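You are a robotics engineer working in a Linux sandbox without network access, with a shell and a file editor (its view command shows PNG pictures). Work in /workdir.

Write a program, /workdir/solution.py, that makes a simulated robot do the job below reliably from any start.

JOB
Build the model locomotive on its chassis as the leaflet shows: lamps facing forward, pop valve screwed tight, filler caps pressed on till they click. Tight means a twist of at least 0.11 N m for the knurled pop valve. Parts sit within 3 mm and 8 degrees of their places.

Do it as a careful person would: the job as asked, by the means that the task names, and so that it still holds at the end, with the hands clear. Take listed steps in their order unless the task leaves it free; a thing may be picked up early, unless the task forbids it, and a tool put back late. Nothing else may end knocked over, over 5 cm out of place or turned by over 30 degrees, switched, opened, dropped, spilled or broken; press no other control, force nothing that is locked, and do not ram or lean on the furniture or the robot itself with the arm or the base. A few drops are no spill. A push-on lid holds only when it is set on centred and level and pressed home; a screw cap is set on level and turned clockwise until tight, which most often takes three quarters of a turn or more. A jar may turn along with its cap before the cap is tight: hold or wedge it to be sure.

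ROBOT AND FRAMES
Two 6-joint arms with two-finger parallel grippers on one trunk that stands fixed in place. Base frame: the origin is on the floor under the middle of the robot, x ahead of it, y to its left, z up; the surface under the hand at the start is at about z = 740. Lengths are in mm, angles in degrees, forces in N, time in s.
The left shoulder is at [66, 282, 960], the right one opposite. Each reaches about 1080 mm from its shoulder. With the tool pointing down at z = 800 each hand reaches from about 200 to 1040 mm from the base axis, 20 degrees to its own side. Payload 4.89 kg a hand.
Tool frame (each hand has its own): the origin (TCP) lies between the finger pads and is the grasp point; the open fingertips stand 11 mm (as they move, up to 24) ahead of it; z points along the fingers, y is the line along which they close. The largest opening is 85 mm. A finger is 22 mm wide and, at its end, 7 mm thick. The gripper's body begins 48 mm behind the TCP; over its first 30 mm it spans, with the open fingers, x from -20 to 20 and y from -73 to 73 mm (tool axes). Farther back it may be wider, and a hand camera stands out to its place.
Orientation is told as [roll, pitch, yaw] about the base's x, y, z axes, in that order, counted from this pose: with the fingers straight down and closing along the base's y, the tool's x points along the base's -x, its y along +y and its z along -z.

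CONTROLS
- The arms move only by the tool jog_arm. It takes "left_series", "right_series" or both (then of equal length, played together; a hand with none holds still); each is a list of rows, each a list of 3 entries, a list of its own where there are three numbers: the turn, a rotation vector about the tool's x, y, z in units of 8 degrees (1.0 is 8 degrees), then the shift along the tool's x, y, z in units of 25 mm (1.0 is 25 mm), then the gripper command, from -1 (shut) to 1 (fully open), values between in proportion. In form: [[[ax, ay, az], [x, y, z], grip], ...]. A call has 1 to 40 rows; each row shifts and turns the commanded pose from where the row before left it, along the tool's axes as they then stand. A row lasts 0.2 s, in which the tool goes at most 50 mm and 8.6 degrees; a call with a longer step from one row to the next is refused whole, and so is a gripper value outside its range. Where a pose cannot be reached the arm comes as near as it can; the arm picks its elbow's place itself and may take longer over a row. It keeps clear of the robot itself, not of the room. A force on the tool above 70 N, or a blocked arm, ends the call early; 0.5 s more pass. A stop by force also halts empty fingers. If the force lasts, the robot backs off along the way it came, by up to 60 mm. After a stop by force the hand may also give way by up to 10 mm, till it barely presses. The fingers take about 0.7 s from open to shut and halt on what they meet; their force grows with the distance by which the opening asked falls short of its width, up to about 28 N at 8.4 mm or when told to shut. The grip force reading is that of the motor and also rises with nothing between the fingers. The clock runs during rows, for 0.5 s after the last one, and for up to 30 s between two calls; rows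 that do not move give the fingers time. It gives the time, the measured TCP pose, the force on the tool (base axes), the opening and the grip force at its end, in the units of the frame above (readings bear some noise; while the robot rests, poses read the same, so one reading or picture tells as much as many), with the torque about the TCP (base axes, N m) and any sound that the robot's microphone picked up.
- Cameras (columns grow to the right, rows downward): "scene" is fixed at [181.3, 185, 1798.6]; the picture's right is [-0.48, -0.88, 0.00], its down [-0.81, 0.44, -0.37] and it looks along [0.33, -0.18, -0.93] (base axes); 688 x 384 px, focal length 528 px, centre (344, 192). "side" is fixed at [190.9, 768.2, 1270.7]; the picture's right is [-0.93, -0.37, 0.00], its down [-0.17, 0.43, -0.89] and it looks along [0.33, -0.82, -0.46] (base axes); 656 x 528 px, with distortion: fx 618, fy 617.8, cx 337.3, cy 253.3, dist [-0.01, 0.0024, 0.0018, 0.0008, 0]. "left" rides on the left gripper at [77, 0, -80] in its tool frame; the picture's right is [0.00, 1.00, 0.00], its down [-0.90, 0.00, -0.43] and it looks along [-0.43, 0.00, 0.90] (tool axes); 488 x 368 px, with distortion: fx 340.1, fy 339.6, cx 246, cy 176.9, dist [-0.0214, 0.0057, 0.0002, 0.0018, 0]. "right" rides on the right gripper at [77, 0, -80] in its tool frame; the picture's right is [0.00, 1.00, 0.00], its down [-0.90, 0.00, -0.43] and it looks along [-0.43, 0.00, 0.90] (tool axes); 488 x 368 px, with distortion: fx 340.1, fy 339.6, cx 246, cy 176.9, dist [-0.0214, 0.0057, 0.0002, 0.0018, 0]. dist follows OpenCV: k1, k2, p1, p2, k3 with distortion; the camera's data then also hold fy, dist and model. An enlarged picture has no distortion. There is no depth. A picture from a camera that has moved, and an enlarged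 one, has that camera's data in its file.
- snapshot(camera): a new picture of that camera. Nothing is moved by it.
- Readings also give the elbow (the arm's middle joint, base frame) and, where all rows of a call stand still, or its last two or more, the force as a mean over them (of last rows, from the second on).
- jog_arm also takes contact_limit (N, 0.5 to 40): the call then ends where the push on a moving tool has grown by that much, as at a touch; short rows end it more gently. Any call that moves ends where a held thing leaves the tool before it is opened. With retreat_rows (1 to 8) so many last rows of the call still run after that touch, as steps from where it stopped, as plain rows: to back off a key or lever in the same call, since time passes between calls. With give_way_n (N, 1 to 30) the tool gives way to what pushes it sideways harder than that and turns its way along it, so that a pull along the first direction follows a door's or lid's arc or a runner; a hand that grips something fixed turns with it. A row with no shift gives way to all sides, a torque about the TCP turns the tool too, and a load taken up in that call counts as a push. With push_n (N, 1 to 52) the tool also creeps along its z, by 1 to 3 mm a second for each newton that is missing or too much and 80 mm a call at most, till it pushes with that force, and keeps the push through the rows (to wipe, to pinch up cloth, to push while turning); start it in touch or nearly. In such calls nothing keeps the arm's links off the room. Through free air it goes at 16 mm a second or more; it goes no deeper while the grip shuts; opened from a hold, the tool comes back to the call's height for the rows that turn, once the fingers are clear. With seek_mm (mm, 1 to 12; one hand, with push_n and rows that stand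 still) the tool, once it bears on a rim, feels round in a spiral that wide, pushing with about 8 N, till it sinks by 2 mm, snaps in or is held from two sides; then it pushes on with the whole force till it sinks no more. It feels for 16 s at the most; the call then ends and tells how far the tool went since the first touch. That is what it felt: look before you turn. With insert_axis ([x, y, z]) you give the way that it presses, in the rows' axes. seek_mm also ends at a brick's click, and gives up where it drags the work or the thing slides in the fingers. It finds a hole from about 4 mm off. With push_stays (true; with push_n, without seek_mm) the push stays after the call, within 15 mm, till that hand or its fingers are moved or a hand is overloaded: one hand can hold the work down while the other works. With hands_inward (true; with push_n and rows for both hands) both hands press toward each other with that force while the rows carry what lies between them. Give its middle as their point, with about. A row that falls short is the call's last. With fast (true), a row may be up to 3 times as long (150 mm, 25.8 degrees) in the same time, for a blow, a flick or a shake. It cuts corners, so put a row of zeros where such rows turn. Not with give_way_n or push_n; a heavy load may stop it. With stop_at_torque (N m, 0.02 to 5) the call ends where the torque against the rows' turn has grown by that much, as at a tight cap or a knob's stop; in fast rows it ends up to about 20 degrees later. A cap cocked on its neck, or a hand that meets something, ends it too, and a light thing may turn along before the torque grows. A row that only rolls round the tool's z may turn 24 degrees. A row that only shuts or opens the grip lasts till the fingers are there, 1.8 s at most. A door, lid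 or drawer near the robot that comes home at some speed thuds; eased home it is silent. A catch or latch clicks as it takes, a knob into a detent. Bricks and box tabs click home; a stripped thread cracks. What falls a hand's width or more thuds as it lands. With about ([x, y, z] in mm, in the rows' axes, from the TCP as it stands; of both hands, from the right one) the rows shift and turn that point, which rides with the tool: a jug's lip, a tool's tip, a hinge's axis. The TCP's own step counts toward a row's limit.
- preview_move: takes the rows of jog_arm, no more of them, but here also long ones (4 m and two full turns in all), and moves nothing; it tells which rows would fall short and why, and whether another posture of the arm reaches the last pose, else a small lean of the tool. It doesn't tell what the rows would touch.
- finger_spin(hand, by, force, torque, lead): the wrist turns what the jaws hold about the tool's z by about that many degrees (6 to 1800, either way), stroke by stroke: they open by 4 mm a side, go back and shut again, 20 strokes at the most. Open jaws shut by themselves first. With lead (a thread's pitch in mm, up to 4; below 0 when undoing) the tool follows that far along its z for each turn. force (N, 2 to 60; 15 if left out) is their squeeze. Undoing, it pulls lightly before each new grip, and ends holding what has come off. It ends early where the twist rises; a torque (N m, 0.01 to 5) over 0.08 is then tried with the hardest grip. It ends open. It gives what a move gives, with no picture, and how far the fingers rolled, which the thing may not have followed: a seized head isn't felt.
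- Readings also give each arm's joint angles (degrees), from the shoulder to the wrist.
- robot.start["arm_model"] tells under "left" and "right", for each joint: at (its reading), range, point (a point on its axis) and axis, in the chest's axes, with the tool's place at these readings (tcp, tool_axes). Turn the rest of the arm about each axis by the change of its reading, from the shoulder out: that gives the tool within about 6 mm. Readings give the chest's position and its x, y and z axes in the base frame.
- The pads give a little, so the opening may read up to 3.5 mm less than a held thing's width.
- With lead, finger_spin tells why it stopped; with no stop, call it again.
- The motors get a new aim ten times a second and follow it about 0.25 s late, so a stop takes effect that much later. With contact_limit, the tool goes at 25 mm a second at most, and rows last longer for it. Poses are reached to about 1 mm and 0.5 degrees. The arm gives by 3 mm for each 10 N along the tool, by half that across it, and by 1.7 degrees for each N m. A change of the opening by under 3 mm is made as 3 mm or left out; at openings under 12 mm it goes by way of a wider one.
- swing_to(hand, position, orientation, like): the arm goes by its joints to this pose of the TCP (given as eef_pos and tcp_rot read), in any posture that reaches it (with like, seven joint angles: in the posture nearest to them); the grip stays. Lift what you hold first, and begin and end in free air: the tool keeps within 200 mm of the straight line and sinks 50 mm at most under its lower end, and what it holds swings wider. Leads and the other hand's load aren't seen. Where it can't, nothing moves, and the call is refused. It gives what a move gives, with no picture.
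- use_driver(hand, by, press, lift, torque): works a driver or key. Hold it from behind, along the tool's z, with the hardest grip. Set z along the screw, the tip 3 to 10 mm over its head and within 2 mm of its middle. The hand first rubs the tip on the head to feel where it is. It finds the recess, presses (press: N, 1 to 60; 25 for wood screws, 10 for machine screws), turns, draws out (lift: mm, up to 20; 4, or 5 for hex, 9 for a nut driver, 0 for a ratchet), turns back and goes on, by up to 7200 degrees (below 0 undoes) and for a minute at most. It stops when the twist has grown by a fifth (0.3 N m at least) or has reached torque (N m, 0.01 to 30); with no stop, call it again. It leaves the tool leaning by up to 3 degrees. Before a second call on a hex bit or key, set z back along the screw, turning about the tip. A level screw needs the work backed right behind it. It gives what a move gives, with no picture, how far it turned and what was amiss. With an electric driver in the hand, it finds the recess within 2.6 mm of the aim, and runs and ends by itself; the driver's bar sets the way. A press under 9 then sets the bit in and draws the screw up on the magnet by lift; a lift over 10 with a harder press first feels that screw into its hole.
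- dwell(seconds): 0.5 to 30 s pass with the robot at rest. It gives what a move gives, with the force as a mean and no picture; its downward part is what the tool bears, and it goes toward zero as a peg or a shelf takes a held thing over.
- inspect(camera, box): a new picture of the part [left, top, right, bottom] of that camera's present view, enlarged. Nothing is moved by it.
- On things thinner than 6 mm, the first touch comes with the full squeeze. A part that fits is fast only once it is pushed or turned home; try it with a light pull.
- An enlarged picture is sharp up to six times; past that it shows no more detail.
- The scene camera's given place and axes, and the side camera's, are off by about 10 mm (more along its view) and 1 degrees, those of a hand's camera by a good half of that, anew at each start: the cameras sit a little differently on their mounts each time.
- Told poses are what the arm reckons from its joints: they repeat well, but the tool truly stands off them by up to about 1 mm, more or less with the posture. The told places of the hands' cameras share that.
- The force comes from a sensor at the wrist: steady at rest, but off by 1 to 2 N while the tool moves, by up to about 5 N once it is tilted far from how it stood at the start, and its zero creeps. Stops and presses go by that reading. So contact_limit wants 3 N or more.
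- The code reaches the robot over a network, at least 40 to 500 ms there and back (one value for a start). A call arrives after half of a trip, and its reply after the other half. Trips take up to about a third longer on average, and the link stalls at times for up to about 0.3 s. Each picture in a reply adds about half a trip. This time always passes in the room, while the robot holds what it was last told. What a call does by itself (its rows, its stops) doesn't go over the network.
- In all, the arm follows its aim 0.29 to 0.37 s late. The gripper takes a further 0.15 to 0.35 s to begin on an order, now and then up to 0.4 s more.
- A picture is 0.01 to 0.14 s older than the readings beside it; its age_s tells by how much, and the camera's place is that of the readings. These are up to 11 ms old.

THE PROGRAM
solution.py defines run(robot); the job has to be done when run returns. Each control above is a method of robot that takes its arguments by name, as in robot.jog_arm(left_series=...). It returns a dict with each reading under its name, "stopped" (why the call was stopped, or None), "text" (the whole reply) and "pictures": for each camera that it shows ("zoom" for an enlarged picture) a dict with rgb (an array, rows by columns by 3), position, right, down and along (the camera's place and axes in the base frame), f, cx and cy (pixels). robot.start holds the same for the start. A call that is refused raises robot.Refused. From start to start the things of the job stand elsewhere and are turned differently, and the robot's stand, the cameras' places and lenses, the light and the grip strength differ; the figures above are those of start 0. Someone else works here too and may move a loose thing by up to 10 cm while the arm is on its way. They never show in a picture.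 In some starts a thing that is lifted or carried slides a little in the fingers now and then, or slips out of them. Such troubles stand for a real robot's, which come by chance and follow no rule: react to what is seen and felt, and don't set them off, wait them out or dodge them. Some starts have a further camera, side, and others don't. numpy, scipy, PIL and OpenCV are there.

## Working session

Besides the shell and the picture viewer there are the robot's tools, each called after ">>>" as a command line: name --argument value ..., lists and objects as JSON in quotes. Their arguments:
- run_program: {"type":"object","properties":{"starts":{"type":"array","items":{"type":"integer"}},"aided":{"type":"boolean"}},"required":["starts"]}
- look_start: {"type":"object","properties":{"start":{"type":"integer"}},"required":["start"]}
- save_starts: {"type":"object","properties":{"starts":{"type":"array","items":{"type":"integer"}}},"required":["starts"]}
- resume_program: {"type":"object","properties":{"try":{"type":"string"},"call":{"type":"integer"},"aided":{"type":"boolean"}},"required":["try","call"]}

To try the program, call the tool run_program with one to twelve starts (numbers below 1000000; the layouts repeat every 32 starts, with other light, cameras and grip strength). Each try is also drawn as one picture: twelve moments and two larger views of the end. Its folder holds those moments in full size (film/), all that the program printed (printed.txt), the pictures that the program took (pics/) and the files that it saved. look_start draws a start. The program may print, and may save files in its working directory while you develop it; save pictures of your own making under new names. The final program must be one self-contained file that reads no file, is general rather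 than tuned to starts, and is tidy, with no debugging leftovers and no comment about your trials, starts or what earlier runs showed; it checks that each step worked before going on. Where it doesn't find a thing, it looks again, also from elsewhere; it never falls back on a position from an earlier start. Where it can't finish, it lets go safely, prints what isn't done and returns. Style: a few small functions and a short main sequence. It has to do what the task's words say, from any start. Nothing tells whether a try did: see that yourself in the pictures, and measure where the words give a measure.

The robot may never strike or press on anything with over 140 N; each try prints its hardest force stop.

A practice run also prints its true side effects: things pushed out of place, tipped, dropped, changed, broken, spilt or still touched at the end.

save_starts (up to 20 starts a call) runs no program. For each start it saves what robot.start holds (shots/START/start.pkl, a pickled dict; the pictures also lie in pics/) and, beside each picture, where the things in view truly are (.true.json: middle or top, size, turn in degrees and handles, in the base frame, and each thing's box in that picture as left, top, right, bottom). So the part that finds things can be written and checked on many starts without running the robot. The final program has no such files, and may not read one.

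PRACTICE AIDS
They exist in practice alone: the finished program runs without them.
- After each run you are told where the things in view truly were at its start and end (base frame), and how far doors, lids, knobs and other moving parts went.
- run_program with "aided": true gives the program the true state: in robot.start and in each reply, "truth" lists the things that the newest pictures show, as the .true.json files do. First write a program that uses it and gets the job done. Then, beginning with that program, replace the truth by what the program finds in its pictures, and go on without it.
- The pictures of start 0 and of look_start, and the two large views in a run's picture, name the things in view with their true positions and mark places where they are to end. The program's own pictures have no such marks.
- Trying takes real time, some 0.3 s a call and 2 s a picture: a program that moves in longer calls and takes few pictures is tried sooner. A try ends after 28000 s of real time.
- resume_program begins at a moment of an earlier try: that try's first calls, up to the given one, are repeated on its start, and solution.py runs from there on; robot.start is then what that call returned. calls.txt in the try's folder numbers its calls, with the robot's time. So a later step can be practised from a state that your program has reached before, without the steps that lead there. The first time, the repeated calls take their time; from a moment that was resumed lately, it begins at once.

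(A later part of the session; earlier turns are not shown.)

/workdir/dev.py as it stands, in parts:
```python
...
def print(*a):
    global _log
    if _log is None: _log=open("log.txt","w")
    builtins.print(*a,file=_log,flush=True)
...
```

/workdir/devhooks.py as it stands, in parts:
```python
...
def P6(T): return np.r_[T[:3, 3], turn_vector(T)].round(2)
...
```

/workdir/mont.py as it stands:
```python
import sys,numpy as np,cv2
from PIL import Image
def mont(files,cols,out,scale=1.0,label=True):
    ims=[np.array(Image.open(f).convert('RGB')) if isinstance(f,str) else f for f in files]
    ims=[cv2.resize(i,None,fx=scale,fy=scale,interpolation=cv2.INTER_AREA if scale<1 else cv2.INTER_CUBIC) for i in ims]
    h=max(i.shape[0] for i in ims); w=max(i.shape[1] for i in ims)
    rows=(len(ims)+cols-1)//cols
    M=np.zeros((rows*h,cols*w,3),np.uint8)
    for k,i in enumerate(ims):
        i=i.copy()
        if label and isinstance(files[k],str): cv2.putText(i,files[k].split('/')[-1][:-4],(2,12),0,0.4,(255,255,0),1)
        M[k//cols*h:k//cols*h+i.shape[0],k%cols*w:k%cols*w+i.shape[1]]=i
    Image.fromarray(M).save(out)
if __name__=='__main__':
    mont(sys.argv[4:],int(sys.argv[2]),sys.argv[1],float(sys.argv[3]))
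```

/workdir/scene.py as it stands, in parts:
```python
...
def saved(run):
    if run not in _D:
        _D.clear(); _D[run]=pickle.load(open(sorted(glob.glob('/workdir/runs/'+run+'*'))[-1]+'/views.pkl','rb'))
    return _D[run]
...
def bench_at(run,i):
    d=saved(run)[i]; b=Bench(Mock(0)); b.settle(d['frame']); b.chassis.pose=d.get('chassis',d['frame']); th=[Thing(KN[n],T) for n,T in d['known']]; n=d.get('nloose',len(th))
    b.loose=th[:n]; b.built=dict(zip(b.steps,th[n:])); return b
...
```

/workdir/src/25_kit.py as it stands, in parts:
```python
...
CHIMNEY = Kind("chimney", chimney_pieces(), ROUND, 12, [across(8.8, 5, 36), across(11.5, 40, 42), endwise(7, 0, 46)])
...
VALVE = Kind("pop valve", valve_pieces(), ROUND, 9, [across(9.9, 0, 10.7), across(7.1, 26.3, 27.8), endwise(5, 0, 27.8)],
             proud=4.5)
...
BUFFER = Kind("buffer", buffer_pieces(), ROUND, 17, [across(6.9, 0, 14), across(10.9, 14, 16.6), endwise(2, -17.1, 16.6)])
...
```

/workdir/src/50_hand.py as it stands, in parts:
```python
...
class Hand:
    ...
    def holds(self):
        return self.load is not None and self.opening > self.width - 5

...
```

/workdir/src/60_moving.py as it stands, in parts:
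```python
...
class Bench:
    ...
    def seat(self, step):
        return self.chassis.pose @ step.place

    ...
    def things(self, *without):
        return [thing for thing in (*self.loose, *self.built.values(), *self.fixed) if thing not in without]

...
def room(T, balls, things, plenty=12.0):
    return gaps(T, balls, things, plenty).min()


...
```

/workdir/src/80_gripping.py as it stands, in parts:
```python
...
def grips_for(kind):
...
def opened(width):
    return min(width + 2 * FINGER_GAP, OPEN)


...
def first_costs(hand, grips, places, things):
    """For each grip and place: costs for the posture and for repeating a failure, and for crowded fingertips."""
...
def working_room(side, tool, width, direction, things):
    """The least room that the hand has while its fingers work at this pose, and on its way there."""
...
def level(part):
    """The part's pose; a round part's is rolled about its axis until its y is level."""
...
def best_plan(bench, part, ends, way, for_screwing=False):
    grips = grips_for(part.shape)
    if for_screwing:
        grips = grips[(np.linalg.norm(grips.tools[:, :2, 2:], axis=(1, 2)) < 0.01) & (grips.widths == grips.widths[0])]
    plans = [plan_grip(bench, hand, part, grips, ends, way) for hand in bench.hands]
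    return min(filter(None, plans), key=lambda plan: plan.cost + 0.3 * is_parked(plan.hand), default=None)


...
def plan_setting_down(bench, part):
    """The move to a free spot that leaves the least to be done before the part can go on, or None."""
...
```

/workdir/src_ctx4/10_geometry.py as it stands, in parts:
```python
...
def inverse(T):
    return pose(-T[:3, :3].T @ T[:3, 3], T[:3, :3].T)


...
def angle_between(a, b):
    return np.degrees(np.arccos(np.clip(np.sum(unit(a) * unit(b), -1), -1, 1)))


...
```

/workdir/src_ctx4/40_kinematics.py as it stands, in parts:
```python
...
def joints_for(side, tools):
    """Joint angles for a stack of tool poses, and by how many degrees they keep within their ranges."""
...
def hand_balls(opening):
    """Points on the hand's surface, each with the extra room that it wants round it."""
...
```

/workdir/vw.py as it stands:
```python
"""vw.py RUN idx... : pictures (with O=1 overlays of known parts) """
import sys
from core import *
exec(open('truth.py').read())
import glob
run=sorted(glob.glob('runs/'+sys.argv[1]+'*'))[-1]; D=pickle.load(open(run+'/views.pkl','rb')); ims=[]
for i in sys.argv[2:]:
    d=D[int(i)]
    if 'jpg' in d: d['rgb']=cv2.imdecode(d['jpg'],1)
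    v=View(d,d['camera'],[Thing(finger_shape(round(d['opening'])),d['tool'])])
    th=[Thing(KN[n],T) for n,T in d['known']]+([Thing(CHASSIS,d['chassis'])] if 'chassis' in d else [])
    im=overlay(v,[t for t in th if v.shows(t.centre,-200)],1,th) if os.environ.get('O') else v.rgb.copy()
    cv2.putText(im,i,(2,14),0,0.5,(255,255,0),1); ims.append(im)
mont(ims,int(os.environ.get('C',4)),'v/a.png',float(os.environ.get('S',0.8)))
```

```bash
cd /workdir; cat scene.py mock.py truth.py devhooks.py build.py core.py t25.py L
```

```text
"""rebuilds bench + evidence from saved views"""
import glob
exec(open('truth.py').read()); exec(open('mock.py').read())
_D={}
def saved(run):
    if run not in _D:
        _D.clear(); _D[run]=pickle.load(open(sorted(glob.glob('/workdir/runs/'+run+'*'))[-1]+'/views.pkl','rb'))
    return _D[run]
def view_at(run,i):
    d=dict(saved(run)[i])
    if 'jpg' in d: d['rgb']=cv2.imdecode(d['jpg'],1)
    v=View(d,d['camera'],[Thing(finger_shape(round(d['opening'])),d['tool'])]); v.d=d; v.index=i; return v
def bench_at(run,i):
    d=saved(run)[i]; b=Bench(Mock(0)); b.settle(d['frame']); b.chassis.pose=d.get('chassis',d['frame']); th=[Thing(KN[n],T) for n,T in d['known']]; n=d.get('nloose',len(th))
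    b.loose=th[:n]; b.built=dict(zip(b.steps,th[n:])); return b
def target(b,v,kind=None):
    c=[t for t in (*b.loose,*b.built.values()) if kind in (None,t.shape)]
    return min(c,key=lambda t:np.linalg.norm(v.project(t.centre)-v.size/2))
"""kinematic stand-in for the robot, for testing planners offline"""
class Mock:
    class Refused(Exception): pass
    def __init__(s,n):
        s.start=pickle.load(open(f'/workdir/shots/{n}/start.pkl','rb')); s.st={k:v for k,v in s.start.items() if k not in('pictures','arm_model')}; s.held={}; s.calls=0; s.rows=0
        s.T={h:pose(s.st[h+'_eef_pos'],Rotation.from_euler('xyz',s.st[h+'_tcp_rot'],degrees=True).as_matrix()@DOWN) for h in MIRROR}
    def preview_move(s,**k): return {'text':'every row is in reach'}
    def jog_arm(s,**k):
        s.calls+=1
        for h in MIRROR:
            for r,t,g in k.get(h+'_series',[]):
                assert np.linalg.norm(r)*8<=8.6 and np.linalg.norm(t)*25<=50,(r,t)
                s.T[h]=s.T[h]@pose(np.array(t)*25,Rotation.from_rotvec(np.array(r)*8,degrees=True).as_matrix()); s.st[h+'_opening']=max(85*(g+1)/2,s.held.get(h,0)); s.rows+=1
            s.st[h+'_eef_pos']=s.T[h][:3,3].tolist(); s.st[h+'_tcp_rot']=Rotation.from_matrix(s.T[h][:3,:3]@DOWN).as_euler('xyz',degrees=True).tolist()
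        s.st['text']=''; s.st['stopped']=None
        return dict(s.st)
import json
def true_frame(n):
    o={0:(580,-80),6:(580,-80),10:(580,-80),3:(430,-80),4:(580,-30),8:(580,-30),5:(630,-80),9:(630,-80),11:(680,20),13:(680,70),14:(480,-30),15:(630,-30)}
    return pose([*o[n],821],turn(Z,-90)) if n in o else pose([785,35,821],turn(Z,-45))
def true_things(n):
    out={}
    for c in('scene','left','right','side'):
        f=f'/workdir/shots/{n}/pics/000_{c}.true.json'
        if os.path.exists(f):
            for t in json.load(open(f))['things']: out[t['name'],tuple(t['centre'])]=t
    return list(out.values())
NAMES={'black smokebox':SMOKEBOX,'brass dome':DOME,'cab front':FRONT,'cab roof':ROOF,'coal bunker':BUNKER,'copper capped chimney':CHIMNEY,'front buffer':BUFFER,'green boiler':BOILER,'red gas tank':GAS,'side tank':TANK,'smokebox door':DOOR,'tank filler cap':CAP,'white head lamp':LAMP}
KN={k.name:k for k in [s.kind for s in leaflet_steps()]}
CN='GREEN RED BRASS COPPER WHITE BLACK SLATE STEEL WOOD MAT'.split()
def render(view,things,step=2):
    px=grid(range(0,view.size[1],step),range(0,view.size[0],step))[:,::-1]
    rays=unit(np.c_[(px-view.middle)/view.f,np.ones(len(px))])@view.camera[:3,:3].T
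    D=np.full(len(rays),np.inf); C=np.full(len(rays),-1); I=np.full(len(rays),-1)
    for i,t in enumerate(things):
        d,c=t.hits(view.eye,rays); m=d<D; D[m]=d[m]; C[m]=c[m]; I[m]=i
    sh=view.rgb[::step,::step].shape[:2]
    return D.reshape(sh),C.reshape(sh),I.reshape(sh)
import builtins, time, pickle, os, traceback
_LOG = None; _T0 = time.time(); _NOW = [0.0, 0]; SAVED = []
np.set_printoptions(precision=2, suppress=True, linewidth=200)
def LOG(*a):
    global _LOG
    if not a: return
    if _LOG is None: _LOG = open(os.environ.get("DEVLOG", "log.txt"), "w")
    a = [round(float(x), 2) if isinstance(x, (float, np.floating)) else x for x in a]
    builtins.print("[%4.0f %4.0f #%d]" % (time.time() - _T0, _NOW[0], _NOW[1]), *a, file=_LOG, flush=True)
def P6(T): return np.r_[T[:3, 3], turn_vector(T)].round(2)
class Spy:
    """passes calls on, counts them and logs stops and sounds"""
    def __init__(s, robot): s._r = robot; s.start = robot.start; s.Refused = robot.Refused; s.last = robot.start
    def __getattr__(s, name):
        f = getattr(s._r, name)
        def call(**k):
            r = f(**k); _NOW[1] += 1; s.last = r
            if 'time_s' in r: _NOW[0] = r['time_s']
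            extra = {n: v for n, v in r.items() if not n.startswith(('left', 'right', 'chest')) and n not in ('text', 'pictures', 'time_s', 'truth', 'stops so far') and v}
            if extra or name == 'finger_spin' or 'seek_mm' in k or 'out of reach' in r['text'] or 'fall short' in r['text']:
                LOG('   <', name, {n: v for n, v in k.items() if 'series' not in n}, extra, '|', ' / '.join(l for l in r['text'].splitlines() if not l.startswith(('left_', 'right_', 'chest', 'time_s', 'left joints', 'right joints')))[:330])
            return r
        return call
_view = Hand.view_of
def _saved_view(self, *a):
    v = _view(self, *a); v.index = len(SAVED); v.call = _NOW[1]
    SAVED.append(dict(call=_NOW[1], side=self.side, jpg=cv2.imencode('.png', v.rgb, [cv2.IMWRITE_PNG_COMPRESSION, 1])[1], f=v.f, cx=v.middle[0], cy=v.middle[1], camera=v.camera, tool=self.pose, opening=self.opening,
                      truth=self.robot.last.get('truth'), known=[(getattr(t.shape, 'name', ''), t.pose.copy()) for t in (BENCH[0].loose + list(BENCH[0].built.values()))], nloose=len(BENCH[0].loose),
                      frame=BENCH[0].frame.copy(), chassis=BENCH[0].chassis.pose.copy(), cast=self.cast, held=self.load and self.load[0].shape.name, by=traceback.extract_stack()[-4:-1][::-1].__repr__().count('overlook') and 'overlook' or [f.name for f in traceback.extract_stack()[-5:-1]]))
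    return v
Hand.view_of = _saved_view
BENCH = []
_init = Bench.__init__
def _binit(self, robot): _init(self, robot); BENCH[:] = [self]
Bench.__init__ = _binit
def dump(): pickle.dump(SAVED, open('views.pkl', 'wb'))
def overlay(view, things, scale=1, others=()):
    im = cv2.resize(view.rgb, None, fx=scale, fy=scale, interpolation=cv2.INTER_CUBIC)
    for t in things:
        e = visible_edges(t.shape, t.pose, view, [o for o in others if o is not t])
        for u in view.project(apply(t.pose, e[:, :3])): cv2.circle(im, tuple(np.round((u + .5) * scale - .5).astype(int)), 0 if scale < 2 else 1, (0, 255, 255), -1)
    return im
_run = run
def run(robot):
    try: _run(Spy(robot))
    except Exception: LOG(traceback.format_exc())
    dump()
"""python3 build.py [extra dev files...] : joins src/*.py into solution.py; with extras it is a dev build that logs"""
import sys,glob,re
def core(): return "\n\n".join(open(f).read() for f in sorted(glob.glob('/workdir/src/*.py')))
if __name__=='__main__':
    s=core()
    if len(sys.argv)>1:
        s+="\n\n"+open('/workdir/devhooks.py').read()+"".join("\n\n"+open(f).read() for f in sys.argv[1:] if f!='dev')
    else:
        s=re.sub(r'^ *LOG\(.*\n','',s,flags=re.M)
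        assert 'LOG' not in s
    compile(s,'solution.py','exec')
    open('/workdir/solution.py','w').write(s); print(len(s.splitlines()),'lines')
import build,os
os.environ.setdefault('DEVLOG','/dev/stdout')
exec(build.core()+"\n\n"+open('/workdir/devhooks.py').read())
from mont import mont
def load_views(run):
    out=[]
    for d in pickle.load(open(f'/workdir/runs/{run}/views.pkl','rb')):
        if 'jpg' in d: d['rgb']=cv2.imdecode(d['jpg'],1)
        v=View(d,d['camera'],[Thing(finger_shape(round(d['opening'])),d['tool'])]); v.d=d; out.append(v)
    return out
import core,sys
from core import *
for k in LARGEST_FIRST:
    t0=time.time(); W=ways_to_set_down(k); g=grips_for(k); print(k.name,len(g.holds),'%.1fs'%(time.time()-t0))
    for rest in k.rests:
        taking=g.holds+ground_costs(k,rest)
        o=sorted([(np.min(taking+c),np.argmin(taking+c),i,T) for i,ways in enumerate(W) for T,c in ways],key=lambda o:o[0])[0]
        print('    ',rest[2,:3].round(2),'total %.1f'%o[0],'-> rest',k.rests[o[2]][2,:3].round(2),'via',o[3][2,:3].round(2),'drop %.0f'%apply(o[3],k.hull)[:,2].min(),'w',g.widths[o[1]].round(1),'hold %.1f'%g.holds[o[1]],'leans',[angle_between((T@k.twins@g.tools[o[1]])[:,:3,2],-Z).min().round() for T in (rest,o[3])])
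#!/bin/bash
# L [run-prefix] : prints the log of the (last) run
d=$(ls -d /workdir/runs/$1 2>/dev/null || ls -d /workdir/runs/$1* | tail -1); sed "s/np.float64//g; s/  */ /g; s/\([0-9]\.[0-9][0-9]\)[0-9]*/\1/g; s/^\[ *\([0-9]*\) [0-9]* #\([0-9]*\)\]/\1#\2/; s/\[ /[/g" $d/log.txt | grep -v "changed by as much" | grep -v "{.stops so far" | cut -c1-${W:-240}
```

```bash
cd /workdir; export OMP_NUM_THREADS=1 OPENBLAS_NUM_THREADS=1; ls runs | tail -20; cat > t26.py <<'E'
import core,sys
from core import *
exec(open('scene.py').read())
for run,kind in (('017_start1',VALVE),('017_start4',VALVE),('017_start3',BUFFER),('017_start13',CHIMNEY)):
    n=len(saved(run))-1
    b=bench_at(run,n)
    step=[s for s in b.steps if s.kind is kind and s not in b.built][0]
    goal=b.seat(step)
    part=min([p for p in b.loose if p.shape is kind],key=lambda p:np.linalg.norm(p.centre-goal[:3,3]))
    print(run,n,kind.name,len(b.built),P6(inverse(b.frame)@part.pose))
    t0=time.time(); plan=best_plan(b,part,goal@kind.twins,goal[:3,2],for_screwing=kind is VALVE); print(' direct',plan and plan.cost,'%.1fs'%(time.time()-t0))
    if not plan:
        t0=time.time(); plan=plan_setting_down(b,part); print(' setdown',plan and plan.cost,'%.1fs'%(time.time()-t0))
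    if plan: print('   ',plan.hand.side,plan.width,[angle_between((T @ plan.grip)[:3, 2], -Z).round() for T in (plan.start, plan.end)],P6(inverse(b.frame)@plan.end))
E
python3 t26.py
```

```text
[   2    0 #0]   setting down pop valve 4.18 [0.34 0.   0.94 3.37] None
[   3    0 #0]   setting down pop valve 4.18 [-0.34  0.    0.94  3.37] None
[   3    0 #0]   setting down pop valve 4.49 [0. 0. 1. 0.] None
[   4    0 #0]   se017_start1 252 pop valve 6 [-55.91 -92.74 -62.51 -15.91 -86.81 -22.27]
 direct None 0.1s
 setdown 1.454892619928389 3.9s
    left 27.8 [np.float64(15.0), np.float64(0.0)] [-139.99 -136.1   -62.15   69.33   69.25  -69.33]
017_start4 223 pop valve 8 [-140.09  -85.07  -61.04  -41.     86.07  -58.51]
 direct None 0.0s
 setdown 1.094046840806518 3.8s
    left 27.8 [np.float64(0.0), np.float64(0.0)] [ -64.74 -136.93  -62.15   54.39   77.57  -54.39]
017_start3 248 buffer 14 [ 217.09 -122.05  -64.33   73.3    44.11  -81.76]
 direct None 0.4s
 setdown None 4.5s
017_start13 252 chimney 6 [319.54 116.87 -68.79 -70.02 -69.24 -70.34]
 direct 3.23389642514228 0.3s
    right 17.6 [np.float64(15.0), np.float64(75.0)] [81.12 -0.04 62.4   0.   -0.   90.08]
.31] None
[  12    0 #0]   setting down buffer 9.28 [ 0.34  0.   -0.94 19.33] None
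[  12    0 #0]   setting down buffer 9.47 [ 0.   0.  -1.  19.6] None
[  13    0 #0]   setting down buffer 9.53 [ 0.   0.   1.  23.1] None
```

```bash
cd /workdir; cat src/30_vision.py src/35_colours.py
```

```text
# ---------------------------------------------------------------- seeing

class View:
    """A picture without distortion, with its camera's pose and the things that ride on that camera."""

    def __init__(self, picture, camera, riders=()):
        self.rgb, self.f = picture["rgb"], picture["f"]
        self.middle = np.array([picture["cx"], picture["cy"]])
        self.size = np.array(self.rgb.shape[1::-1])
        self.camera, self.riders = camera, list(riders)
        self.tones = cv2.GaussianBlur(np.log(self.rgb.astype(np.float32) + 25), (0, 0), 0.8)

    @property
    def eye(self):
        return self.camera[:3, 3]

    def project(self, points):
        local = (points - self.eye) @ self.camera[:3, :3]
        return self.middle + self.f * local[..., :2] / np.maximum(local[..., 2:], 1.0)

    def rays(self, pixels):
        return unit(np.c_[(pixels - self.middle) / self.f, np.ones(len(pixels))]) @ self.camera[:3, :3].T

    def scale(self, points):
        """Pixels to the millimetre."""
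        return self.f / np.maximum((points - self.eye) @ self.camera[:3, 2], 1.0)

    def shows(self, points, margin=3):
        pixels = self.project(points)
        return np.all((pixels > margin) & (pixels < self.size - 1 - margin), axis=-1)


def hidden(eye, points, things, slack=0.6):
    """Which points lie behind one of the things."""
    result = np.zeros(len(points), bool)
    rays, lengths = unit(points - eye), np.linalg.norm(points - eye, axis=1)
    for thing in things:
        result |= thing.hits(eye, rays)[0] < lengths - slack
    return result


def visible_edges(shape, T, view, others):
    edges = shape.outline(apply(inverse(T), view.eye))
    edges = edges[view.shows(apply(T, edges[:, :3]))]
    edges = edges[::len(edges) // 700 + 1]
    return edges[~hidden(view.eye, apply(T, edges[:, :3]), [*view.riders, Thing(shape, T), *others])]


def trace_edges(view, T, edges, reach):
    """Looks across each edge for a step in the picture about `reach` mm off at most.

    Returns the pixels of the steps, the normals, the steps' trustworthiness and their distance in pixels."""
    points = apply(T, edges[:, :3])
    pixels = view.project(points)
    along = unit(view.project(points + 0.1 * edges[:, 3:] @ T[:3, :3].T) - pixels)
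    normals = along[:, ::-1] * [-1, 1]
    spread = max(1.2, reach * np.median(view.scale(points)))
    ways = np.arange(-int(2 * spread) - 3, int(2 * spread) + 4)
    profile = 0
    for aside in (-1.5, 0, 1.5):
        where = (pixels[:, None] + ways[:, None] * normals[:, None] + aside * along[:, None]).astype(np.float32)
        profile += cv2.remap(view.tones, where[..., 0], where[..., 1], cv2.INTER_LINEAR,
                             borderMode=cv2.BORDER_REPLICATE) / 3
    slope = np.linalg.norm(profile[:, 2:] - profile[:, :-2], axis=2)
    before, here, after = slope[:, :-2], slope[:, 1:-1], slope[:, 2:]
    merit = (here >= before) * (here >= after) * here / (here + 0.25) * np.exp(-0.5 * (ways[2:-2] / spread) ** 2)
    best = np.arange(len(edges)), merit.argmax(1)
    a, b, c = before[best], here[best], after[best]
    offsets = ways[2:-2][best[1]] + np.clip(0.5 * (a - c) / np.minimum(a - 2 * b + c, -1e-6), -1, 1)
    trust = np.clip((b - 0.04) / 0.15, 0, 1) * (merit[best] > 0)
    return pixels + offsets[:, None] * normals, normals, trust, offsets, spread


def leeway(shifts, turns, axes=np.eye(3)):
    """Weights that allow a pose to stray by so many millimetres along the axes and degrees about them."""
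    weights = np.kron(np.eye(2), axes.T) / np.r_[shifts * np.ones(3), turns * np.ones(3)][:, None]
    return weights.T @ weights


def fit_edges(shape, start, views, others=(), reaches=(2.0, 1.2, 0.7, 0.4, 0.3), prior=leeway(10, 10)):
    """Moves a pose, as far as the prior allows, until the shape's edges lie on those in the pictures."""
    T = start
    for reach in reaches:
        traced = []
        for view in views:
            edges = visible_edges(shape, T, view, others)
            if len(edges) > 5:
                traced.append((view, edges[:, :3], *trace_edges(view, T, edges, reach)))
        for _ in range(4):
            centre = apply(T, shape.centre)
            normal, pull = prior, prior @ np.r_[apply(start, shape.centre) - centre, turn_vector(start @ inverse(T))]
            for view, points, steps, normals, trust, _, spread in traced:
                points = apply(T, points)
                pixels = view.project(points)
                misses = np.sum((steps - pixels) * normals, 1)
                slant = -np.sum(normals * (pixels - view.middle), 1) / view.f
                gain = np.c_[normals, slant] @ view.camera[:3, :3].T * view.scale(points)[:, None]
                jacobian = np.c_[gain, np.radians(np.cross(points - centre, gain))]
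                variance = max(len(points), 40) * (0.12 + (0.08 * view.scale(centre)) ** 2)
                weighted = jacobian.T * trust ** 2 / (1 + (2 * misses / spread) ** 2) / variance
                normal, pull = normal + weighted @ jacobian, pull + weighted @ misses
            T = nudged(T, np.linalg.solve(normal, pull), centre)
    return T


def edge_support(shape, T, views, others=()):
    """The share of the shape's visible edges that the pictures bear out, and how many those are."""
    hits = [np.zeros(0)]
    for view in views:
        edges = visible_edges(shape, T, view, others)
        if len(edges) > 5:
            _, _, trust, offsets, spread = trace_edges(view, T, edges, 0.25)
            hits.append(np.sqrt(trust) * np.exp(-0.5 * (offsets / spread) ** 2))
    hits = np.concatenate(hits)
    return hits.sum() / max(len(hits), 20), len(hits)
# ---------------------------------------------------------------- finding parts by their colours
# A shade is (brightness, red over green, green over blue) in logarithms, counted from the mat's.

PALETTE = [(MAT, (0, 0, 0), (0.11, 0.014, 0.016)), (MAT, (-0.35, 0, 0), (0.25, 0.02, 0.025)),
           (WOOD, (-0.05, 0.085, 0.1), (0.16, 0.025, 0.03)), (WOOD, (-0.5, 0.08, 0.11), (0.3, 0.04, 0.05)),
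           (GREEN, (-0.55, -0.37, 0.15), (0.28, 0.11, 0.06)), (GREEN, (-0.1, -0.25, 0.02), (0.25, 0.07, 0.05)),
           (GREEN, (-0.9, -0.15, 0.1), (0.3, 0.08, 0.08)), (RED, (-0.3, 0.6, -0.06), (0.32, 0.16, 0.06)),
           (BRASS, (-0.3, 0.15, 0.52), (0.35, 0.07, 0.11)), (BRASS, (0.4, 0.05, 0.3), (0.2, 0.05, 0.13)),
           (COPPER, (-0.4, 0.38, 0.26), (0.4, 0.06, 0.06)), (WHITE, (0.38, -0.05, -0.07), (0.16, 0.02, 0.025)),
           (WHITE, (0, -0.035, -0.04), (0.25, 0.02, 0.025)), (BLACK, (-0.5, -0.08, -0.135), (0.25, 0.02, 0.025)),
           (BLACK, (-1.05, -0.05, -0.08), (0.3, 0.03, 0.04)), (SLATE, (-0.25, -0.1, -0.16), (0.3, 0.022, 0.028)),
           (STEEL, (-0.1, -0.07, -0.12), (0.5, 0.03, 0.04)), (STEEL, (-0.25, 0, 0), (0.35, 0.035, 0.045))]
USUAL_SHADE = np.array([next(mean for c, mean, _ in PALETTE if c == colour) for colour in range(MOTLEY)] + [O])
SURE = 2.5                  # the most that one pixel can speak for or against a part


def shades_of(view):
    """The picture's shades at every second pixel."""
    return cv2.blur(view.tones, (3, 3))[::2, ::2] @ np.array([[1 / 3, 1, 0], [1 / 3, -1, 1], [1 / 3, 0, -1]], np.float32)


def likelihoods(shades):
    like = np.full((MOTLEY + 1, *shades.shape[:-1]), -99, np.float32)
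    for colour, mean, spread in PALETTE:
        far = ((shades - np.float32(mean)) ** 2) @ np.float32(spread) ** -2
        like[colour] = np.maximum(like[colour], -3.5 * np.log1p(far / 4) - 0.3 * np.log(spread).sum())
    like[MOTLEY] = like.max(0)
    return like


class Evidence:
    """What a picture shows beyond the things that are known."""

    def __init__(self, view, things, cast=None):
        shades = shades_of(view)
        self.view, self.rows, self.columns = view, *shades.shape[:2]
        pixels = 2 * grid(range(self.rows), range(self.columns))[:, ::-1]
        self.rays = view.rays(pixels)
        self.depths, self.expected = np.full(len(pixels), 1e4), np.full(len(pixels), MOTLEY)
        for thing in (*view.riders, *things):
            self.paint(thing)
        shades = shades.reshape(-1, 3)
        misses = (shades - USUAL_SHADE[self.expected])[np.isin(self.expected, (MAT, WOOD))]
        if cast is not None:
            misses = misses[np.linalg.norm((misses - cast)[:, 1:], axis=1) < 0.05]
        self.cast = np.median(misses, 0) if len(misses) > 1000 or cast is None else cast
        self.like = likelihoods(shades - np.float32(self.cast))
        self.add()

    def covered_by(self, thing):
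        depths, colours = thing.hits(self.view.eye, self.rays)
        pixels = np.flatnonzero(depths < self.depths + 2)
        return pixels, depths[pixels], colours[pixels]

    def paint(self, thing):
        depths, colours = thing.hits(self.view.eye, self.rays)
        nearer = depths < self.depths
        self.depths[nearer], self.expected[nearer] = depths[nearer], colours[nearer]

    def add(self, *things):
        for thing in things:
            self.paint(thing)
        self.to_beat = np.maximum(self.like[self.expected, np.arange(len(self.rays))], self.like[MOTLEY] - SURE)

    def gains(self, colours, pixels):
        return np.maximum(self.like[colours, pixels] - self.to_beat[pixels], -SURE)


def exact_gain(thing, evidence):
    """How much better the pictures are explained with the thing than without it, over what area and in how many."""
    gain, area, seen = 0.0, 0.0, 0.5
    for e in evidence:
        if e.view.shows(thing.centre, -thing.shape.radius * e.view.scale(thing.centre)):
            pixels, _, colours = e.covered_by(thing)
            size = (2 / e.view.scale(thing.centre)) ** 2
            gain, area = gain + size * e.gains(colours, pixels).sum(), area + size * len(pixels)
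            seen += e.view.shows(apply(thing.pose, thing.shape.hull)).mean()
    return gain, area, seen


@lru_cache(maxsize=None)
def probes(kind):
    """Points and colours on the part, directions all round it, and the area that each point shows to each."""
    colours = kind.skin[:, 6].astype(int)
    chances = np.bincount(colours)[colours] ** -0.5
    chances = np.minimum(chances * 200 / chances.sum(), 1)
    picks = np.flatnonzero(np.diff(np.cumsum(np.r_[0, chances]) // 1))
    skin, heights, angles = kind.skin[picks], spaced(-1, 1, 0.01), np.arange(200) * 2.4
    sides = np.c_[np.sqrt(1 - heights ** 2)[:, None] * np.c_[np.cos(angles), np.sin(angles)], heights]
    seen = [~hidden(kind.centre + 400 * side, skin[:, :3], [Thing(kind, pose())]) for side in sides]
    areas = np.maximum(sides @ skin[:, 3:6].T, 0) * seen / chances[picks]
    return skin[:, :3].astype(np.float32), colours[picks], sides, areas.astype(np.float32)


def quick_gains(kind, places, evidence):
    """The same gain, roughly, for a stack of poses."""
    skin, colours, sides, areas = probes(kind)
    centres = places[:, :3, :3] @ kind.centre + places[:, :3, 3]
    total, seen = np.zeros(len(places)), np.full(len(places), 0.5)
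    for e in evidence:
        near = e.view.shows(centres, -kind.radius * e.view.scale(centres)[:, None])
        if near.any():
            local = (inverse(e.view.camera) @ places[near])[:, :3].astype(np.float32)
            points = local[:, :, :3] @ skin.T + local[:, :, 3:]
            u, v = (((e.view.middle[k] + e.view.f * points[:, k] / points[:, 2]) / 2 + 0.5).astype(int) for k in (0, 1))
            inside = (u >= 0) & (u < e.columns) & (v >= 0) & (v < e.rows)
            pixels = (v * e.columns + u) * inside
            shown = areas[(np.einsum("ni,nij->nj", e.view.eye - centres[near], places[near, :3, :3]) @ sides.T).argmax(1)]
            in_front = np.sum(points ** 2, 1) < (e.depths[pixels] + 3) ** 2
            total[near] += np.sum(shown * inside * in_front * e.gains(colours, pixels), 1)
            seen[near] += inside.mean(1)
    return total / seen


def first_guesses(kind, colour, evidence, rng, count):
    """Resting poses at the places where the pictures show the colour unexplained."""
    spots, rays = [], []
    for e in evidence:
        marked = ((e.gains(colour, slice(None)) > 1) & (e.expected != MOTLEY)).astype(np.uint8)
        pixels = np.flatnonzero(cv2.erode(marked.reshape(e.rows, e.columns), np.ones((3, 3))))
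        spots.append(e.view.eye + e.depths[pixels, None] * e.rays[pixels])
        rays.append(e.rays[pixels])
    spots, rays = np.vstack(spots), np.vstack(rays)
    if not len(spots):
        return np.zeros((0, 4, 4))
    _, cells, crowds = np.unique((spots[:, :2] // 30) @ [1, 1000], return_inverse=True, return_counts=True)
    picks = rng.choice(len(spots), count, p=crowds[cells] ** -0.5 / np.sum(crowds ** 0.5))
    rests = kind.rests[rng.integers(len(kind.rests), size=count)]
    heights = rests[:, 2, :3] @ kind.centre + rests[:, 2, 3]
    feet = spots[picks] + rays[picks] * (heights / np.minimum(rays[picks, 2], -0.3))[:, None] - heights[:, None] * Z
    return poses(feet, Rotation.from_rotvec(np.outer(rng.uniform(0, 2 * np.pi, count), Z)).as_matrix()) @ rests


def distinct(kind, places, gains, count, apart):
    """The best of the poses that differ from one another, not all at one spot."""
    marks = ((places @ pose(kind.centre) @ kind.twins.mean(0))[:, :3] / [1.5, 1.5, 1.5, kind.radius]).reshape(-1, 12)
    merits, kept = gains - gains.min() * (gains.max() <= 0) + 1e-6, []
    while merits.max() > 0 and len(kept) < count:
        kept.append(merits.argmax())
        offsets = marks - marks[kept[-1]]
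        merits[np.linalg.norm(offsets[:, 3::4], axis=1) < 1] *= 0.9
        merits[np.linalg.norm(offsets, axis=1) < apart] = 0
    return places[kept]


def climb(kind, places, evidence, floor, rng, spreads):
    """Improves each of the poses by trying others round it."""
    corners = kind.hull[::len(kind.hull) // 40 + 1]
    for spread in spreads:
        steps = rng.normal(size=(len(places), 40, 6)) * spread * [1, 1, 0.4, 0.6, 0.6, 1.3]
        steps[:, 0] = 0
        steps = (steps * (rng.random(steps.shape) < 0.6)).reshape(-1, 6)
        tried = np.repeat(places, 40, axis=0) @ pose(kind.centre)
        tried = poses(tried[:, :3, 3] + kind.radius * steps[:, :3],
                      Rotation.from_rotvec(steps[:, 3:]).as_matrix() @ tried[:, :3, :3]) @ pose(-kind.centre)
        points = corners @ tried[:, :3, :3].transpose(0, 2, 1) + tried[:, None, :3, 3]
        tried[:, 2, 3] += np.maximum((floor(points) - points[..., 2]).max(1) - 1.5, 0)
        gains = quick_gains(kind, tried, evidence).reshape(-1, 40)
        places = tried.reshape(-1, 40, 4, 4)[np.arange(len(places)), gains.argmax(1)]
    return places, gains.max(1)


def refined(kind, places, evidence, floor, rng, count):
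    """The few poses, starting from these, that explain the pictures best."""
    places = distinct(kind, places, quick_gains(kind, places, evidence), 20, 0.5)
    places = distinct(kind, *climb(kind, places, evidence, floor, rng, (0.22, 0.17, 0.13, 0.1)), 2 * count + 1, 0.4)
    return distinct(kind, *climb(kind, places, evidence, floor, rng, np.geomspace(0.1, 0.015, 9)), count, 0.3)


def spot_chassis(view, height):
    """Where the picture shows a plain deck with a red beam at about this height, and how clearly (up to 1)."""
    shades, rng = shades_of(view), np.random.default_rng(0)
    deck, beam = grid(spaced(-128, 106, 18), spaced(-56, 56, 18)), grid((108, 116), spaced(-54, 54, 12))
    rim = np.vstack([grid(spaced(-124, 122, 20), (-61, 61)), grid((-132, 130), spaced(-54, 54, 12))])

    def placed(guesses):
        return poses(np.c_[guesses[:, :2], np.full(len(guesses), height)],
                     Rotation.from_rotvec(np.outer(guesses[:, 2], Z)).as_matrix())

    def clarity(guesses):
        T, found = placed(guesses), []
        for points in (deck, beam, rim):
            pixels = view.project(np.einsum("nij,kj->nki", T[:, :3, :2], points) + T[:, None, :3, 3])
            u, v = np.moveaxis(np.clip(pixels / 2 + 0.5, 0, np.array(shades.shape[1::-1]) - 1).astype(int), -1, 0)
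            found.append(shades[v, u])
        deck_off, beam_off, rim_off = (part - np.median(found[0], 1, keepdims=True) for part in found)
        plain, outside = (1 / (1 + np.sum((off / [0.25, 0.05, 0.05]) ** 2, -1) ** 2) for off in (deck_off, rim_off))
        red, beyond = (np.clip((off[..., 1] - np.abs(off[..., 2])) / 0.35, 0, 1) for off in (beam_off, rim_off))
        return plain.mean(1) * red.mean(1) * (1 - 0.7 * (outside + beyond).mean(1))

    redness = shades[..., 1] - shades[..., 2]
    rays = view.rays(2 * np.argwhere(redness > np.median(redness) + 0.25)[:, ::-1])
    rays = rays[rays[:, 2] < -0.2]
    if not len(rays):
        return pose(), 0.0
    rays, yaws = rays[rng.integers(len(rays), size=12000)], rng.uniform(0, 2 * np.pi, 12000)
    beams = view.eye + rays * ((height - view.eye[2]) / rays[:, 2:])
    guesses = np.c_[beams[:, :2] - 112 * np.c_[np.cos(yaws), np.sin(yaws)], yaws]
    for spread in (10, 6, 4, 2, 1, 0):
        guesses = np.repeat(guesses[np.argsort(-clarity(guesses))[:40]], 30, axis=0)
        guesses += spread * rng.normal(size=guesses.shape) * [1, 1, 0.008]
    return placed(guesses)[0], clarity(guesses[:1])[0]
```

```bash
cd /workdir; export OMP_NUM_THREADS=1 OPENBLAS_NUM_THREADS=1; cat > t27.py <<'E'
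import core,sys
from core import *
exec(open('scene.py').read())
run,kind='017_start3',BUFFER
n=len(saved(run))-1
b=bench_at(run,n)
for p in b.loose: print(p.shape.name,P6(inverse(b.frame)@p.pose),(inverse(b.frame)@p.pose)[:3,2])
step=[s for s in b.steps if s.kind is kind and s not in b.built][0]
goal=b.seat(step)
part=min([p for p in b.loose if p.shape is kind],key=lambda p:np.linalg.norm(p.centre-goal[:3,3]))
g=grips_for(kind); things=b.things(part)
for hand in b.hands:
    places=level(part)@kind.twins
    c,t=first_costs(hand,g,places,things)
    print(hand.side,np.isfinite(c).sum(),np.isfinite(c+t).sum())
    tot=c+t+g.holds[:,None]
    for i in np.argsort(tot.ravel())[:3000:150]:
        a,k=np.unravel_index(i,tot.shape); tool=places[k]@g.tools[a]
        if not np.isfinite(tot[a,k]): break
        j,m=joints_for(hand.side,tool)
        print('  %.1f'%tot[a,k],g.widths[a],'lean',angle_between(tool[:3,2],-Z).round(),j.round(),'room %.1f'%working_room(hand.side,tool,g.widths[a],-tool[:3,2],things),'hand %.1f'%room(tool,hand_balls(round(opened(g.widths[a]))),things))
E
python3 t27.py; O=1 python3 vw.py 017_start3 162 163
```

```text
buffer [ 217.09 -122.05  -64.33   73.3    44.11  -81.76] [-0.3  -0.92  0.23]
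buffer [ -55.75 -138.09  -63.7    -6.12   77.1    11.3 ] [0.96 0.19 0.22]
lamp [-183.78   39.47  -71.29   -6.96   16.17  169.14] [-0.06  0.19  0.98]
lamp [ -75.3    91.08  -72.09   -0.87   -8.2  -162.43] [-0.    0.1   0.99]
right 41181 38
  2.9 13.8 lean 13.0 [ -6.   2. 150. 140.  87.  12.] room -1.4 hand -1.4
left 41181 175
  2.8 13.8 lean 2.0 [ 61.  49.  76. 126.  91.  43.] room -1.9 hand -1.9
  7.5 21.8 lean 92.0 [ 78.  86.  62. 242. 149.  -3.] room -63.3 hand -63.3
```

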